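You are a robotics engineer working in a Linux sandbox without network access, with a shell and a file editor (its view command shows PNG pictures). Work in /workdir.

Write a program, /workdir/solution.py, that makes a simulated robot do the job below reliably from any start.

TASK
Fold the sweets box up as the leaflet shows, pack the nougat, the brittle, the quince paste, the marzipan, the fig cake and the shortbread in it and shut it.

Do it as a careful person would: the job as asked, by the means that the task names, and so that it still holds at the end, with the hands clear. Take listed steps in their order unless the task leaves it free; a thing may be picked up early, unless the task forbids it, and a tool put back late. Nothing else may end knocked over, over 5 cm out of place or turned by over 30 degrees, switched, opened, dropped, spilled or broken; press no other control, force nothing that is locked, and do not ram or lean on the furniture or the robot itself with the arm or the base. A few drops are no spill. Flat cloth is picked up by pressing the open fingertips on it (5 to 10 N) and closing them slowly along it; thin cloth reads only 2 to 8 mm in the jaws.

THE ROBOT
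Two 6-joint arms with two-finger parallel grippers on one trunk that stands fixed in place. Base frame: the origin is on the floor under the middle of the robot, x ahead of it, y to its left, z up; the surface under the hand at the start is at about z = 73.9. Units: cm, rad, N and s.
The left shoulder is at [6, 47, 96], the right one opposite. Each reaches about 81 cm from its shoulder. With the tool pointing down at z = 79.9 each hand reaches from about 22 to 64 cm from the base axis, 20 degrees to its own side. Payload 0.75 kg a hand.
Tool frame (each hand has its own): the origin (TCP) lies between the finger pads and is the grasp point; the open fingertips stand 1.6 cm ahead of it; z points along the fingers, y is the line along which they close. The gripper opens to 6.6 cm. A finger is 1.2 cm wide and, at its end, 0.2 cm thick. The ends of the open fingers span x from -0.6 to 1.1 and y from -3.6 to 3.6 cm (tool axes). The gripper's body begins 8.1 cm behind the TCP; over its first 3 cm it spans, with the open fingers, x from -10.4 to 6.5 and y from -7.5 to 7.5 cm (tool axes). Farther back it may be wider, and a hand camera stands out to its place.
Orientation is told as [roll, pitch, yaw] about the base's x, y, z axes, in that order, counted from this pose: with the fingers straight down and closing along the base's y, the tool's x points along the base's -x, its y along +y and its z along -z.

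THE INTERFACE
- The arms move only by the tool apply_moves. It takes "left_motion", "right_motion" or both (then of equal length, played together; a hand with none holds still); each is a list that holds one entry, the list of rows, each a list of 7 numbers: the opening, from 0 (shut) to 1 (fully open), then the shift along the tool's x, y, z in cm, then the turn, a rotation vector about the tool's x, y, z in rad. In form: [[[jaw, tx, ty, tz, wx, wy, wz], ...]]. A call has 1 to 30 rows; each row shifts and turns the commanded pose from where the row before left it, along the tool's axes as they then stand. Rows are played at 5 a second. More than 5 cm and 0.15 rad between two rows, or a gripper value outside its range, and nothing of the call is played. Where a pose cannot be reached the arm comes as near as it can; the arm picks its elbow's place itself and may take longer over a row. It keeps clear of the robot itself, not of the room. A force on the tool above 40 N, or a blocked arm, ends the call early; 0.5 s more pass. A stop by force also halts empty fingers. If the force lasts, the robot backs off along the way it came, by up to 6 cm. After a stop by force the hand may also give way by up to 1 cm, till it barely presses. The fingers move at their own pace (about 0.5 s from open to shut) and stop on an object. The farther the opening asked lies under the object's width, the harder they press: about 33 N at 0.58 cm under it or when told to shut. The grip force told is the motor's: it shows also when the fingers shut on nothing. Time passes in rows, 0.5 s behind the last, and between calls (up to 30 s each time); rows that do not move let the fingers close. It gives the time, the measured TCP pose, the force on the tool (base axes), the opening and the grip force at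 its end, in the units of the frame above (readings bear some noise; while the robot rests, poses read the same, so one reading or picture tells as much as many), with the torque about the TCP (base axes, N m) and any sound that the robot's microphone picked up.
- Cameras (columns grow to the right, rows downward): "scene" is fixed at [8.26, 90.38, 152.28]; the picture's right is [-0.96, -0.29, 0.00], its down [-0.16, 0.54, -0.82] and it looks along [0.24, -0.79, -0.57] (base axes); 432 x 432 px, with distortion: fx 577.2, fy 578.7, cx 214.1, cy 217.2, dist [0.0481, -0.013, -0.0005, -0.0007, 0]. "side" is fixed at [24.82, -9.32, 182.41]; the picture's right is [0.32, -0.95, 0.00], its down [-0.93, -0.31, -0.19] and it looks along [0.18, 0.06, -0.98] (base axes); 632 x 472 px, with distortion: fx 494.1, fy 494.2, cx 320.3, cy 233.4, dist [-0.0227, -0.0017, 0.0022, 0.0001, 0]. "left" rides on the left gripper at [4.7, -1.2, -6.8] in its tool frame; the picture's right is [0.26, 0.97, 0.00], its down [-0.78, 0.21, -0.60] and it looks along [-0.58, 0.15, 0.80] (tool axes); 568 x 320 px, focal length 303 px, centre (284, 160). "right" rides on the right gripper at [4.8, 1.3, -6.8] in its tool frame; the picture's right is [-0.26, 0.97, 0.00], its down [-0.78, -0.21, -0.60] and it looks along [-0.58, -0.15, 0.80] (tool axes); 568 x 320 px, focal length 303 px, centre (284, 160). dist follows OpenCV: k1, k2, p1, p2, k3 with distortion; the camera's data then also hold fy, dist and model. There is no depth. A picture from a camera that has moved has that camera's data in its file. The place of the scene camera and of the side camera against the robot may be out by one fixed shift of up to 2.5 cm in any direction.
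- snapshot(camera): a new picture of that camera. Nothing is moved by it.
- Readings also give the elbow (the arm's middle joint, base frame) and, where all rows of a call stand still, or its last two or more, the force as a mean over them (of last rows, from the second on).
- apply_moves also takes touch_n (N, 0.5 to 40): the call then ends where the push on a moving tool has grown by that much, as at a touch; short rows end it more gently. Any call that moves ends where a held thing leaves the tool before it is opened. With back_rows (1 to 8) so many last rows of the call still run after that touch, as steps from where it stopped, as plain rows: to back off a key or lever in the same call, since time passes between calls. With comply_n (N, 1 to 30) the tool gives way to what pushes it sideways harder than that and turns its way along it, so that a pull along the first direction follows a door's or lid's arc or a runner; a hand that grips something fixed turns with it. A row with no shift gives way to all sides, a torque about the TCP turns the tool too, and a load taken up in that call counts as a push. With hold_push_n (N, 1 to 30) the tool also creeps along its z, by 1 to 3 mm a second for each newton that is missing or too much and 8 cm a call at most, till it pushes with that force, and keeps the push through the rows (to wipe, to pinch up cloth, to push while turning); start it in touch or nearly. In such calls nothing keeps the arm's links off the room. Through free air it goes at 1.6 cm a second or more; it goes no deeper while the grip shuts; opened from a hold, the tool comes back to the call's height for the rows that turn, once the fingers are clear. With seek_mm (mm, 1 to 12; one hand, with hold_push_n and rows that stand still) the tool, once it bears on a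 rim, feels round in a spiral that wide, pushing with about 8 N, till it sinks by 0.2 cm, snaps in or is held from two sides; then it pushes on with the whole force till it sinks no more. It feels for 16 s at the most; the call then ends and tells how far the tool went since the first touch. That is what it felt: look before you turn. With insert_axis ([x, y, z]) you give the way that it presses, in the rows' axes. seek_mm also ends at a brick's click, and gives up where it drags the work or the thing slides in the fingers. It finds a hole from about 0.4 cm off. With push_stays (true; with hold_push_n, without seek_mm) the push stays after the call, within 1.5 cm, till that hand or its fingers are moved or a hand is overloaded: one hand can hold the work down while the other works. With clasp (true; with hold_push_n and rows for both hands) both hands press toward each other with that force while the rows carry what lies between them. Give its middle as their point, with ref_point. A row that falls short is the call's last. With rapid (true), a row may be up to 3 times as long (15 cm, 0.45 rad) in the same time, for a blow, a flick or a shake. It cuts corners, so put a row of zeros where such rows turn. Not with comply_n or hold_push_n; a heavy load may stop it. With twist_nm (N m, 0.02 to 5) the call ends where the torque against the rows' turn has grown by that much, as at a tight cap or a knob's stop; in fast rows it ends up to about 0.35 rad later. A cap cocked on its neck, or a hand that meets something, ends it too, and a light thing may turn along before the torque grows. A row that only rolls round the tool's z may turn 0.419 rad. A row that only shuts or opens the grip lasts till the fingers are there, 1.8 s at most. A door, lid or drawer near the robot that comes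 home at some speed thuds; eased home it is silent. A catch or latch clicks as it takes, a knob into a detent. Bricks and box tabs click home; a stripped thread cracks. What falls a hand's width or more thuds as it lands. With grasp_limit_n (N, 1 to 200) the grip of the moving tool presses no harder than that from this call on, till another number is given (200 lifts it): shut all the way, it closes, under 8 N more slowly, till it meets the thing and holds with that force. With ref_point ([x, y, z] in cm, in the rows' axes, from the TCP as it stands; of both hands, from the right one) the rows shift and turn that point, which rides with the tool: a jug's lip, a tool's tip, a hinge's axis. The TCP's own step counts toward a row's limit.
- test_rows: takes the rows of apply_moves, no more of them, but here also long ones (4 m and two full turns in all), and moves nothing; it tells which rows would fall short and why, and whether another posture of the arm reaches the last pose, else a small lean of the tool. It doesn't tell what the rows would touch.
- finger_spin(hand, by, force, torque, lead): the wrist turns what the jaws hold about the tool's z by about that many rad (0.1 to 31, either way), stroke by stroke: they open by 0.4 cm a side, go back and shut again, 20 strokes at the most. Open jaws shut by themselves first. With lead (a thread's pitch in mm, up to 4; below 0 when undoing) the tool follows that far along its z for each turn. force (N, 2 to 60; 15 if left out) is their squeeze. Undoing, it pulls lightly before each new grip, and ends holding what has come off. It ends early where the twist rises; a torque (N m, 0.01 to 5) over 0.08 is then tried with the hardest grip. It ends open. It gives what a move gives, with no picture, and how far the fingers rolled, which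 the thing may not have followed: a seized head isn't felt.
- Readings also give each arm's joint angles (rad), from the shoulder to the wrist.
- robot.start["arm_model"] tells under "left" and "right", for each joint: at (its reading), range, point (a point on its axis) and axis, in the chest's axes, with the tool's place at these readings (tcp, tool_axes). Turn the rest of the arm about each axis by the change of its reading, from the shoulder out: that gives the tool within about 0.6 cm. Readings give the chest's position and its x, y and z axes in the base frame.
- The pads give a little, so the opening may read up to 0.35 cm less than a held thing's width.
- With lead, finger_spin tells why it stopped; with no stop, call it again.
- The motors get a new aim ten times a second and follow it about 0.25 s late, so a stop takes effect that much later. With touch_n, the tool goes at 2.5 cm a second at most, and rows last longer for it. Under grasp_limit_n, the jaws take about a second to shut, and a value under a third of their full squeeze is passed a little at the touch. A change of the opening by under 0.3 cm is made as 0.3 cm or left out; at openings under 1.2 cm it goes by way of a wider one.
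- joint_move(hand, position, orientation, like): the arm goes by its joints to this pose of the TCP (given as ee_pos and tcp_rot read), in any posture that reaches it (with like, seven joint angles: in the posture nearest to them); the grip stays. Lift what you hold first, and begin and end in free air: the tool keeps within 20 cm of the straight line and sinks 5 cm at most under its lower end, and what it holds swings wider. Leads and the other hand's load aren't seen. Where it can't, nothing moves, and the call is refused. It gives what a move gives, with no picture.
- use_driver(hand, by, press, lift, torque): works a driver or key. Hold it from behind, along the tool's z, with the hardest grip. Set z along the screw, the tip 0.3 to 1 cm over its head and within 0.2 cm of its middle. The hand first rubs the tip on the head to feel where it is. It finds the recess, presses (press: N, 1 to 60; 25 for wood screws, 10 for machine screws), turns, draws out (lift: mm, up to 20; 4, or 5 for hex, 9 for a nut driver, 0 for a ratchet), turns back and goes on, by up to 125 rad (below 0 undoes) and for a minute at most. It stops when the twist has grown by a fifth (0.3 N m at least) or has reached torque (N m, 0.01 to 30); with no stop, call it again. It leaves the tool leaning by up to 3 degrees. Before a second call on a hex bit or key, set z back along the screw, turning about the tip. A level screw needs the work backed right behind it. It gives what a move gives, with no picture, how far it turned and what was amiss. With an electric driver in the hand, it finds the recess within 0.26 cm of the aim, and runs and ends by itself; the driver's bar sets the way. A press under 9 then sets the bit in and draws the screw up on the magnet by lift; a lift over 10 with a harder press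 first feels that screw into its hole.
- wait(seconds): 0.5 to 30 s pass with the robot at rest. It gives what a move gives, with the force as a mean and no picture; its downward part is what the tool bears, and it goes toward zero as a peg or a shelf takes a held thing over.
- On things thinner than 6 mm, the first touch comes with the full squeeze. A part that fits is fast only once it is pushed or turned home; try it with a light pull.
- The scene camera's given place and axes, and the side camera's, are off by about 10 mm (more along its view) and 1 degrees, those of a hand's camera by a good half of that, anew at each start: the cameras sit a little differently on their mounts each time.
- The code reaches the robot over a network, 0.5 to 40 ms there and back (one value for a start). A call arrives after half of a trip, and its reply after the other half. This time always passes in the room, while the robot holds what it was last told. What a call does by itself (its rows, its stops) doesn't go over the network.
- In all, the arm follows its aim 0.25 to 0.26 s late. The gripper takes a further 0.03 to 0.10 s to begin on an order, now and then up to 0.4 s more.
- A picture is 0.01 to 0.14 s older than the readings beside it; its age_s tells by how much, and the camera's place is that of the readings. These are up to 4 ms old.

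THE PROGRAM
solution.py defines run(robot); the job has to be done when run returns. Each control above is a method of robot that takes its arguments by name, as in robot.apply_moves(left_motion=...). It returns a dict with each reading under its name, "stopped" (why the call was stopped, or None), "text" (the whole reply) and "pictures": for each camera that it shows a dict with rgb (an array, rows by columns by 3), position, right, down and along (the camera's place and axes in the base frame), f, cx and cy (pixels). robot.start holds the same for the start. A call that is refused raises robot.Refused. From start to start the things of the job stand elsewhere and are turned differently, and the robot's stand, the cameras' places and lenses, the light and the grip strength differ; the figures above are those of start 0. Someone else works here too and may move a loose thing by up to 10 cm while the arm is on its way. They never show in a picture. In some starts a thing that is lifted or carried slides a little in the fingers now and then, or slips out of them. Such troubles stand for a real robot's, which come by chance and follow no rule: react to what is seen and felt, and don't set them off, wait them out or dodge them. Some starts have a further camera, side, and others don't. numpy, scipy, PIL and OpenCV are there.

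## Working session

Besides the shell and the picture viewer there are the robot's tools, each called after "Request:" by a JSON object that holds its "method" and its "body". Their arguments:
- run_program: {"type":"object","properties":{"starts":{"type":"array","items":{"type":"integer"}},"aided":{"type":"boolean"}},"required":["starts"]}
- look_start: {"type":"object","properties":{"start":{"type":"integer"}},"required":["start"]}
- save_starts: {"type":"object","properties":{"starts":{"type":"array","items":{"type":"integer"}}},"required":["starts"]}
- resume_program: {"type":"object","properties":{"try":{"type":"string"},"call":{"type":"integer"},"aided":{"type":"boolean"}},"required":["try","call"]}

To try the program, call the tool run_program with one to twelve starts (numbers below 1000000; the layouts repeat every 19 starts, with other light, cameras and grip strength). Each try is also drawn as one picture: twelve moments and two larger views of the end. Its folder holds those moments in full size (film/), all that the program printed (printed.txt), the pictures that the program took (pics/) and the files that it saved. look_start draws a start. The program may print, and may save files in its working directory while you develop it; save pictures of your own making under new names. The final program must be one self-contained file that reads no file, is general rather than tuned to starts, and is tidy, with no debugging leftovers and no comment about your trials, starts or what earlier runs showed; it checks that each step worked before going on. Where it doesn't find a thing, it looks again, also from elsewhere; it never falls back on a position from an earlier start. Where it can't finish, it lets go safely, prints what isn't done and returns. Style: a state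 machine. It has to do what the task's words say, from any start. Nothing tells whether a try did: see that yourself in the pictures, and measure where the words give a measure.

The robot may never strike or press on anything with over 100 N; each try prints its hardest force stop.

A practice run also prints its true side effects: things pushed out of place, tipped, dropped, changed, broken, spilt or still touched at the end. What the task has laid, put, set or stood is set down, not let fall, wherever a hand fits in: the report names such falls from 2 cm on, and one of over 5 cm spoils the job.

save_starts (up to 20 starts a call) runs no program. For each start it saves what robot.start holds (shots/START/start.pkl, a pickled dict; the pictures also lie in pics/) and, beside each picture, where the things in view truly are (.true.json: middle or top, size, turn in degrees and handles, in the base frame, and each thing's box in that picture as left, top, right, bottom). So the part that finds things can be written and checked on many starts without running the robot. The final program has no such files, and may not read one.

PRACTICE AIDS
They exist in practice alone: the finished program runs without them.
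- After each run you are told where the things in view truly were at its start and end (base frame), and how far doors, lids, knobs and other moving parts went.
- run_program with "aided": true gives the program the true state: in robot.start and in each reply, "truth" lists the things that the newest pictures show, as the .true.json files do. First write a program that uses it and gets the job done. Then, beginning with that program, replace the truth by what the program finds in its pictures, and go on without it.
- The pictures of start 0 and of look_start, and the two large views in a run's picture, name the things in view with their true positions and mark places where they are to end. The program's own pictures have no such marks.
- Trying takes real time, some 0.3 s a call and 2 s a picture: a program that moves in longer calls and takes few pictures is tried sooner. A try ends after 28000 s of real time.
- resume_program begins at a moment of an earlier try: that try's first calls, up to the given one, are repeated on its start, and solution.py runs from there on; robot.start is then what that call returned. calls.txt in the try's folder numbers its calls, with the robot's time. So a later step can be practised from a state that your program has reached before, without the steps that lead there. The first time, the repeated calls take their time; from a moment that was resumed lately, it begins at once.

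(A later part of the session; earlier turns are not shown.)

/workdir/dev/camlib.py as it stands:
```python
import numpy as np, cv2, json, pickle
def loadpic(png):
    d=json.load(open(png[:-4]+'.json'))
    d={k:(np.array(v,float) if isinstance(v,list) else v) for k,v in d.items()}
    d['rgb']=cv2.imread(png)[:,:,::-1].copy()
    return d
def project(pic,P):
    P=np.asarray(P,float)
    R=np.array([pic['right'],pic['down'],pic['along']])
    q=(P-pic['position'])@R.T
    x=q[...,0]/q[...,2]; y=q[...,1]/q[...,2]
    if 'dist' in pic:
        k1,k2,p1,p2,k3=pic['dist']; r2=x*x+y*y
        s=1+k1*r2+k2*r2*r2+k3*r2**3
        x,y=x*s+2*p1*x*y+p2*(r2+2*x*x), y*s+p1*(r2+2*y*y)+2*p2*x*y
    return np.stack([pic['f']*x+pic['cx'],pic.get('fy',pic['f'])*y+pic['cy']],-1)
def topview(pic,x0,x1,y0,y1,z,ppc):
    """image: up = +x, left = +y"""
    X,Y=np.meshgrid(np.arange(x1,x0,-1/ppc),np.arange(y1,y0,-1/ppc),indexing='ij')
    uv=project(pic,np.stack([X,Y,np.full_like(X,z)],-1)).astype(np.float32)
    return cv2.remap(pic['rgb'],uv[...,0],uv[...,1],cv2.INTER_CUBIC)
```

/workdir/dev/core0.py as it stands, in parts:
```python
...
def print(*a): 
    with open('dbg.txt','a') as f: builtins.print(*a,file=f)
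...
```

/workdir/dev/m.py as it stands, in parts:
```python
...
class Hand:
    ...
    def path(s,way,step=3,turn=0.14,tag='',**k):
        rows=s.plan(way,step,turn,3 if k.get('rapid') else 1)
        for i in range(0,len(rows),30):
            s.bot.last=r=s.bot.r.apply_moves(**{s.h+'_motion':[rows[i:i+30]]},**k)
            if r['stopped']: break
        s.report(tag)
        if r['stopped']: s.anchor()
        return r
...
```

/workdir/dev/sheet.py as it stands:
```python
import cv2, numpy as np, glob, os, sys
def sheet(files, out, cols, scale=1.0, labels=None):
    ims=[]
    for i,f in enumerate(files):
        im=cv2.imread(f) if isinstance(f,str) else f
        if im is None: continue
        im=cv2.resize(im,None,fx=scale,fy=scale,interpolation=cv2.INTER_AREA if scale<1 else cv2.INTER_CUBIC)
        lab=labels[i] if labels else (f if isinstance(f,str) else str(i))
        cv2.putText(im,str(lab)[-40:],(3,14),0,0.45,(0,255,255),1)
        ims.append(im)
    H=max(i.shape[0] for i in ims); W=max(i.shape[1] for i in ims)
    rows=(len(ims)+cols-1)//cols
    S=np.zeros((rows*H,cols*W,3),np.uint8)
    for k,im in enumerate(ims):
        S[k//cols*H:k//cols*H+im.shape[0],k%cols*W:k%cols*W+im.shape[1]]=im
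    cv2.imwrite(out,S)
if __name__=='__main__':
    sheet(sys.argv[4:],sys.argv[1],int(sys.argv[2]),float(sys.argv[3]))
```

View /workdir/view/a.png

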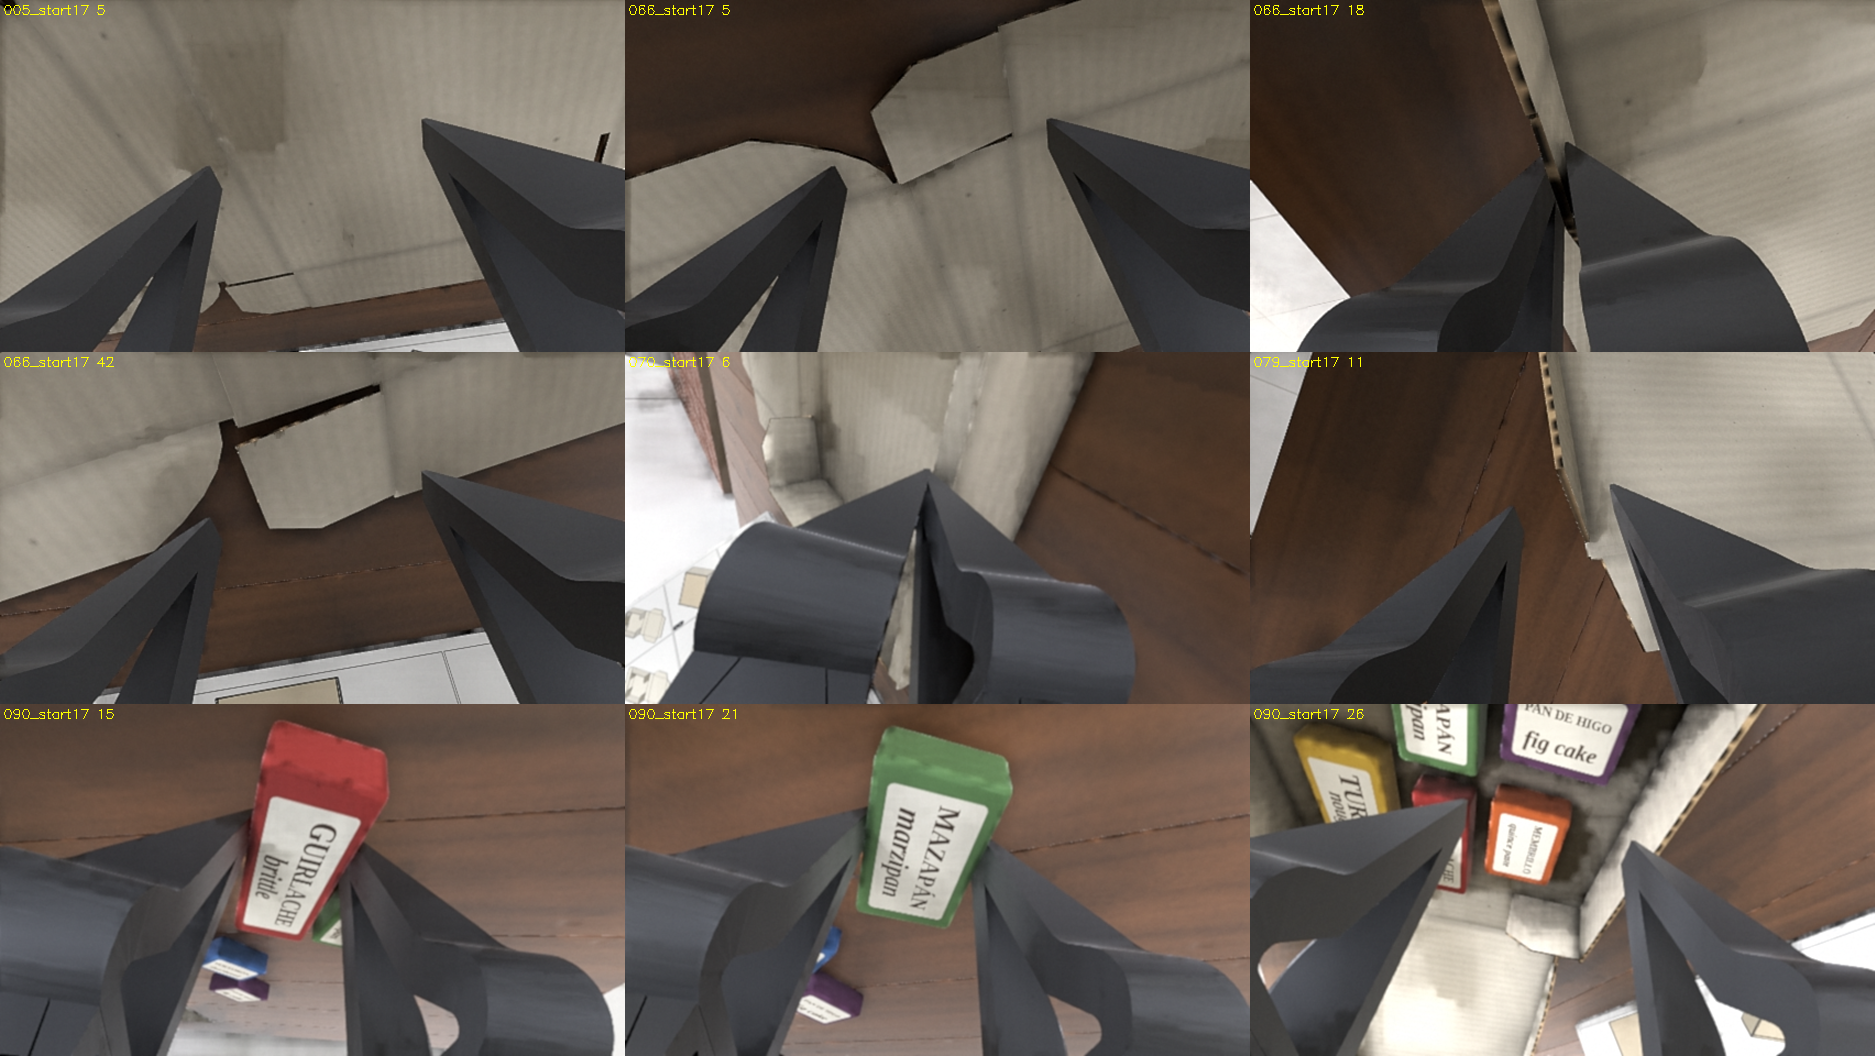

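```bash
cd /workdir; time python3 dev/blankfit.py | head -26; python3 dev/fingerfit.py | tail -7; cat dev/armerr2.py; python3 - <<'EOF'
import json,glob,pickle,numpy as np
z=set()
for st in range(19):
    for f in glob.glob(f'/workdir/shots/{st}/pics/*.true.json'):
        d=json.load(open(f)); d=d if isinstance(d,list) else d.get('things',d.get('truth'))
        z|={t['foot_top_z'][0] for t in d if 'foot_top_z' in t}
    S=pickle.load(open(f'shots/{st}/start.pkl','rb')); print(st,S['chest position'],np.round(S['left_ee_pos']),np.round(S['right_ee_pos']),end=' | ')
print(z)
EOF
```

```text
[[  0.    20.37   4.    20.38]
 [  4.2   20.67   7.2   20.67]
 [  7.6   20.38   9.85  20.36]
 [  9.58  20.3    9.86  15.9 ]
 [ 10.5   15.78  13.9   15.77]
 [ 13.86  15.73  14.8   13.85]
 [ 14.85  13.9   14.83  10.1 ]
 [ 15.03   9.8   15.05  -9.8 ]
 [ 14.85 -10.1   14.87 -13.5 ]
 [ 14.85 -13.47  13.89 -15.39]
 [ 13.9  -15.45  10.5  -15.45]
 [ 10.27 -15.68  11.61 -16.58]
 [ 11.6  -16.6   12.96 -18.43]
 [ 12.93 -18.43  13.86 -20.28]
 [ 13.81 -20.5   13.82 -32.3 ]
 [ 13.75 -32.15   9.89 -33.68]
 [  9.2  -34.6    8.08 -38.49]
 [  8.1  -38.49   0.   -38.49]
 [  4.     9.26   7.5    9.26]
 [  7.5    9.68   4.     9.67]
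 [ 10.28  15.    10.24  10.2 ]
 [ 10.46  10.2   10.47  15.  ]
 [ 10.15 -10.2   10.17 -15.  ]
 [ 10.46 -15.    10.44 -10.2 ]]
[0.07 0.09 0.15 0.07 0.05 0.13 0.07 0.07 0.11 0.09 0.08 0.08 0.07 0.12 0.11 0.09 0.09 0.11 0.07 0.1  0.08 0.09 0.16 0.12 0.1  0.15 0.12 0.13 0.15 0.12 0.17 0.38 0.09 0.1  0.1  0.11 0.16 0.1  0.13
 0.16 0.1  0.08 0.09 0.1  0.06 0.08 0.07 0.07 0.12 0.11 0.12 0.09 0.08 0.07 0.09 0.15 0.11 0.17 0.09 0.08 0.24 0.13 0.12 0.13 0.12 0.1  0.12 0.11 0.12 0.07 0.09 0.11 0.05 0.08 0.11 0.41 0.17 0.13
3 2022 0.1130947097112449 [ 0.498  0.169 -1.421  0.252  1.002  1.333  1.268  0.162 -0.006  0.9  ]
005_start17right [ 4.757  1.214 -6.868] [ 0.761  0.201 -0.211] [-0.49  -0.26   0.407]
005_start17left [ 4.76 -1.22 -6.79] [ 0.479  0.334 -1.119] [-0.335  0.323 -0.075]
005_start14right [ 4.797  1.234 -6.881] [-0.713  0.104 -0.169] [-0.393 -0.204 -0.755]
005_start14left [ 4.706 -1.184 -6.801] [ 0.002  0.357 -0.007] [ 0.385 -0.043  0.239]
005_start1right [ 4.734  1.235 -6.856] [-0.12   0.412 -0.258] [0.05  0.467 0.142]
005_start1left [ 4.714 -1.295 -6.823] [ 0.152  0.008 -0.168] [-0.308  0.036  0.054]
import pickle,numpy as np,sys
sys.path.insert(0,'/workdir/dev')
from core0 import Rof,rv,lg,A,unit,Rz,Arm,IDX
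from scipy.optimize import least_squares
np.set_printoptions(precision=2,suppress=True,linewidth=200)
O=[o for o in pickle.load(open('/workdir/dev/trueposes.pkl','rb')) if o['n']>40 and o['med']<0.3]
keys=sorted({(o['run'],o['h']) for o in O})
for o in O:
    h=o['h']; o['arm']=Arm(o['model']); o['q']=A(o['read'][h+'_joint angles'])[IDX]; o['k']=keys.index((o['run'],h))
    T=np.zeros((6,6)); T[:3,:3]=T[3:,3:]=o['B'].T
    C=np.linalg.inv(o['H']/0.5**2+1e-6*np.eye(6))+np.diag([.05**2]*3+[.002**2]*3); o['W']=np.linalg.cholesky(np.linalg.inv(C)).T@T
    p,R,J,pt=o['arm'].fk(o['q']); o['sd']=np.sqrt(np.diag(C))
    m=[(1,(pt[1]+pt[2])/2,.8),(2,pt[2]*.5+pt[4]*.5,.9),(4,pt[5],.2),(5,p+R@[-1,0,-11],.6)]
    o['tau']=A([sum(np.cross(c-pt[j],[0,0,-w*9.8])@J[3:,j] for i,c,w in m if i>=j)/100 for j in range(6)])
def err(o,x,sag):
    p,R,_,_=o['arm'].fk(o['q']+x[9+6*o['k']:15+6*o['k']]+sag*x[3:9]*o['tau']); return np.r_[o['p']-p-R@x[:3],lg(o['R']@R.T)]
for sag in(0,1):
    sol=least_squares(lambda x:np.r_[np.concatenate([o['W']@err(o,x,sag) for o in O]),x[3:9]/.05],np.zeros(9+6*len(keys)),loss='cauchy',f_scale=1.5); x=sol.x
    print('cost',sol.cost,'tip',x[:3],'sag deg/Nm',np.degrees(x[3:9])); print(np.degrees(x[9:].reshape(-1,6)))
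    for k in range(len(keys)):
        E=A([err(o,x,sag) for o in O if o['k']==k and o['sd'][:3].max()<0.09]); print(keys[k],len(E),np.median(np.abs(E),0)*[1,1,1,57,57,57],np.abs(E).max(0)*[1,1,1,57,57,57])
0 [0.02, 0.0, 95.99] [ 32.  15. 102.] [ 39. -15.  98.] | 1 [0.02, 0.0, 95.99] [ 40.  30. 100.] [34. -8. 99.] | 2 [0.02, 0.0, 96.0] [ 44.  30. 103.] [34. -9. 98.] | 3 [0.0, 0.0, 96.0] [ 35.  22. 102.] [ 40. -11.  97.] | 4 [0.0, -0.02, 95.99] [ 37.  19. 100.] [ 39. -14.  97.] | 5 [0.01, -0.01, 95.99] [34. 10. 98.] [ 33. -13. 104.] | 6 [0.0, 0.01, 96.0] [47. 30. 97.] [ 38. -17.  97.] | 7 [-0.02, -0.01, 95.99] [ 37.  19. 102.] [ 32. -14. 103.] | 8 [0.0, 0.01, 96.0] [ 32.  15. 102.] [ 34.  -7. 102.] | 9 [-0.0, 0.01, 96.01] [ 32.  15. 104.] [ 28.  -9. 105.] | 10 [0.01, 0.01, 96.02] [ 32.  15. 100.] [ 33. -13. 103.] | 11 [-0.02, -0.03, 96.0] [ 33.  14. 104.] [ 32. -15. 106.] | 12 [0.0, 0.0, 95.99] [ 33.  12. 102.] [ 33. -12. 100.] | 13 [0.0, 0.0, 96.0] [ 31.  17. 105.] [ 37. -18. 101.] | 14 [0.01, 0.0, 96.0] [ 32.  16. 105.] [ 34.  -8. 102.] | 15 [-0.02, 0.0, 96.01] [ 36.  20. 102.] [ 34.  -8. 102.] | 16 [0.01, -0.01, 96.01] [ 33.  13. 100.] [34. -9. 97.] | 17 [0.01, -0.0, 96.0] [ 37.  19. 100.] [ 33. -12. 105.] | 18 [-0.0, 0.0, 96.0] [47. 33. 99.] [34. -8. 99.] | {73.9}
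real	0m22.327s
user	0m22.117s
sys	0m0.433s
```

```bash
cd /workdir; cat > /tmp/c1.py <<'EOF'
import sys,pickle,cv2,numpy as np,glob,json; sys.path.insert(0,'dev')
from sheet import sheet
from camlib import project
np.set_printoptions(precision=2,suppress=True,linewidth=200)
ims=[];labs=[]
for st in range(19):
    S=pickle.load(open(f'shots/{st}/start.pkl','rb')); o=[]
    for cam in('right','left'):
        p=S['pictures'][cam]; im=cv2.GaussianBlur(p['rgb'].astype(np.float32),(0,0),1.5)+2; L=np.log(im); a=L[...,0]-L[...,1]; b=L[...,1]-L[...,2]
        Z=np.c_[a.ravel()*4,b.ravel()*4,L[...,1].ravel()*.7][::7].astype(np.float32)
        _,l,C=cv2.kmeans(Z,5,None,(3,20,.01),3,cv2.KMEANS_PP_CENTERS); C=C[np.argsort(C[:,2])]
        if cam=='right': o.append(' '.join(f'({c[0]/4:.2f},{c[1]/4:.2f},{np.exp(c[2]/.7):.0f})' for c in C))
        if st in(0,1,2,5,7,8,10,12,13,16): ims.append(p['rgb'][:,:,::-1]); labs.append(f'{st}{cam}')
    print(st,*o)
sheet(ims,'view/a.png',4,.7,labs)
EOF
python3 /tmp/c1.py
```

```text
0 (0.01,0.04,42) (0.27,0.28,52) (-0.21,0.42,67) (0.07,0.19,113) (0.02,0.08,148)
1 (-0.04,0.02,50) (0.25,0.30,52) (0.19,0.75,79) (0.03,0.17,114) (-0.03,0.06,175)
2 (0.40,0.44,48) (-0.09,-0.02,55) (0.18,0.22,64) (-0.02,0.15,132) (-0.07,0.03,184)
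3 (0.07,0.07,48) (0.36,0.34,56) (0.25,0.23,64) (0.12,0.22,126) (0.06,0.10,178)
4 (0.68,0.64,37) (0.02,0.06,41) (0.31,0.33,45) (0.08,0.21,108) (0.02,0.09,156)
5 (0.03,0.04,43) (0.32,0.32,50) (0.27,0.81,68) (0.09,0.20,117) (0.03,0.08,167)
6 (0.61,0.56,39) (-0.04,-0.04,61) (0.23,0.21,67) (0.02,0.11,150) (-0.03,0.01,217)
7 (0.59,0.47,54) (-0.02,-0.04,61) (0.25,0.21,70) (0.04,0.11,141) (-0.00,0.02,216)
8 (0.65,0.57,43) (0.02,0.03,47) (0.30,0.28,55) (0.09,0.19,109) (0.03,0.08,154)
9 (0.23,0.31,69) (-0.07,0.01,73) (0.14,0.19,90) (-0.01,0.17,158) (-0.03,0.04,236)
10 (0.52,0.48,54) (-0.06,0.00,59) (0.20,0.23,68) (0.00,0.15,135) (-0.05,0.04,192)
11 (0.06,0.09,48) (0.53,0.68,55) (0.35,0.37,57) (0.12,0.24,126) (0.06,0.12,172)
12 (0.59,0.51,56) (-0.01,0.02,65) (0.26,0.27,67) (0.05,0.17,138) (-0.00,0.07,212)
13 (0.37,0.35,45) (0.05,0.04,54) (0.27,0.23,57) (0.09,0.16,121) (0.04,0.08,213)
14 (0.84,0.14,28) (0.00,0.01,46) (0.28,0.26,52) (0.06,0.15,112) (0.01,0.06,163)
15 (0.44,0.47,41) (-0.02,0.02,47) (0.23,0.25,56) (0.03,0.16,113) (-0.01,0.07,158)
16 (0.62,0.50,58) (0.03,0.03,59) (0.31,0.29,66) (0.08,0.18,143) (0.02,0.06,206)
17 (0.00,-0.04,59) (0.30,0.24,61) (0.22,0.15,68) (0.06,0.11,136) (0.01,0.02,200)
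18 (0.34,0.36,55) (0.02,0.03,62) (0.25,0.22,75) (0.04,0.63,86) (0.07,0.16,160)
```

View /workdir/view/a.png

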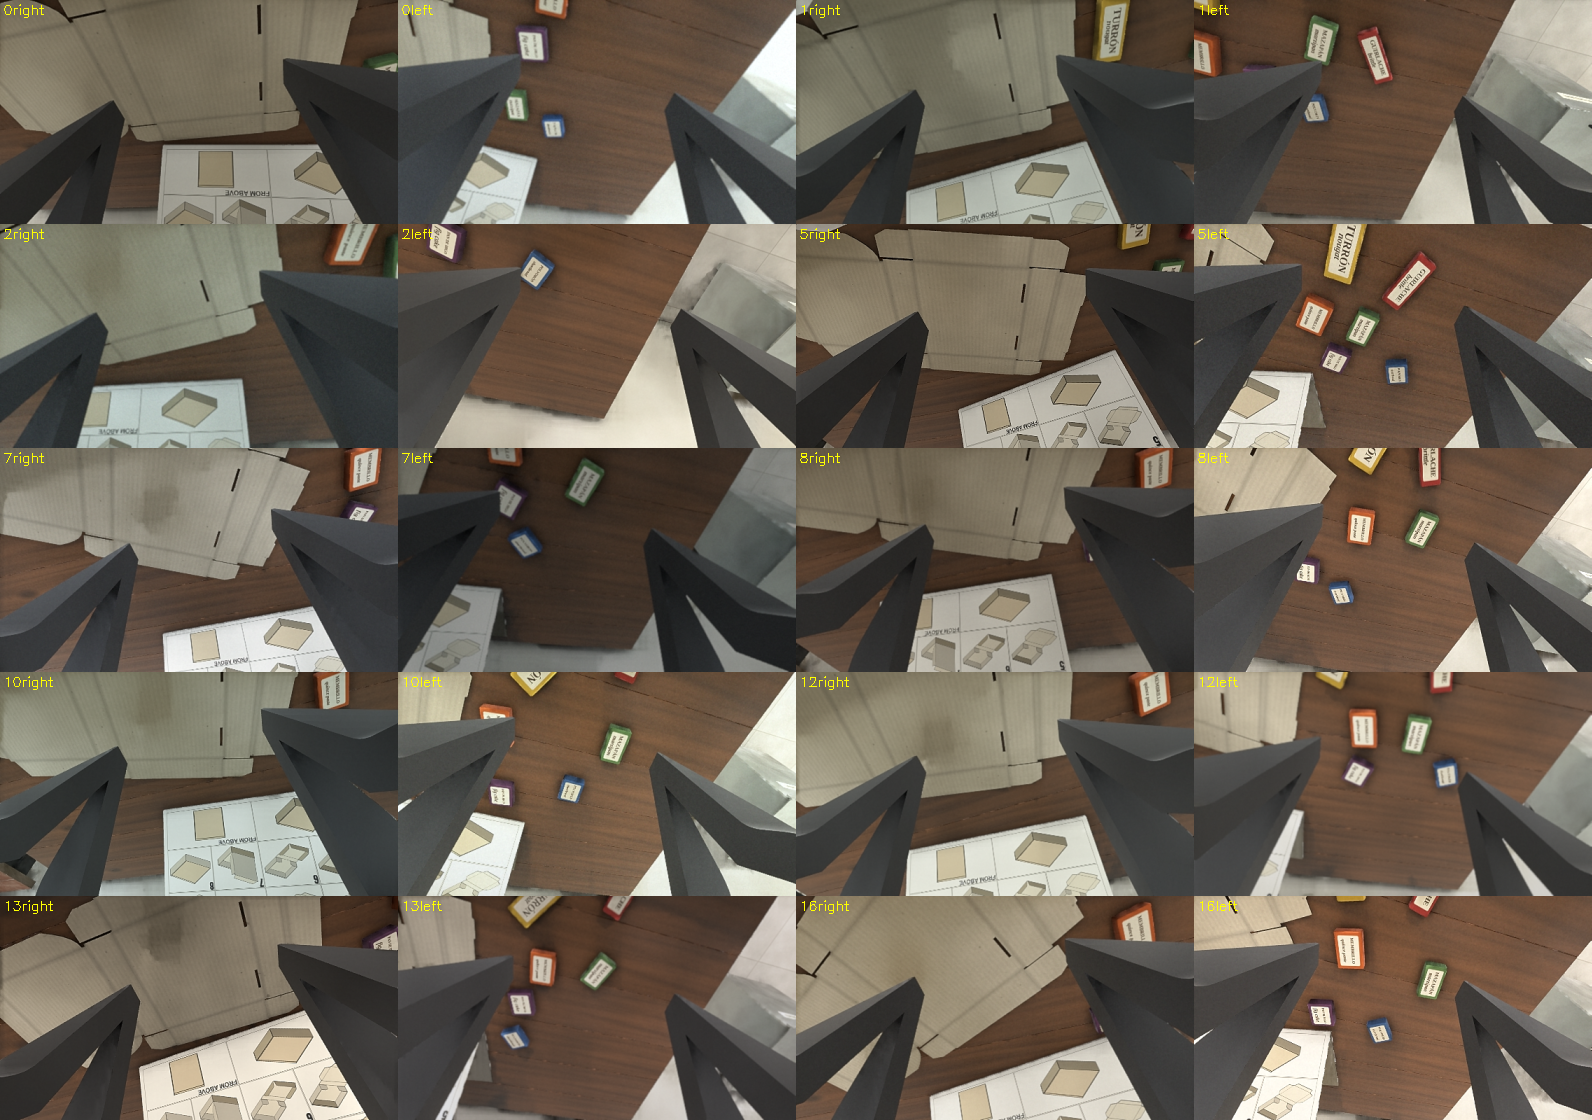

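```bash
cd /workdir; ls; ls dev; wc -l dev/*.py
```

```text
dev
pics
runs
shots
solution.py
start0
view
__pycache__
armerr.py
armerr2.py
blankfit.py
camlib.py
core0.py
core1.py
fake.py
fingerfit.py
ident.py
job.py
job_old.py
last.sh
layouts.py
lid.py
lid_090.py
m.py
mounts.pkl
probe.py
servo.py
sheet.py
show.py
steps.py
stub.py
trueposes.pkl
    22 dev/armerr.py
    21 dev/armerr2.py
    88 dev/blankfit.py
    21 dev/camlib.py
    76 dev/core0.py
    76 dev/core1.py
    28 dev/fake.py
    62 dev/fingerfit.py
    19 dev/ident.py
   273 dev/job.py
   118 dev/job_old.py
    18 dev/layouts.py
   275 dev/lid.py
   275 dev/lid_090.py
   165 dev/m.py
    42 dev/probe.py
    18 dev/servo.py
    18 dev/sheet.py
    12 dev/show.py
    46 dev/steps.py
    13 dev/stub.py
  1686 total
```

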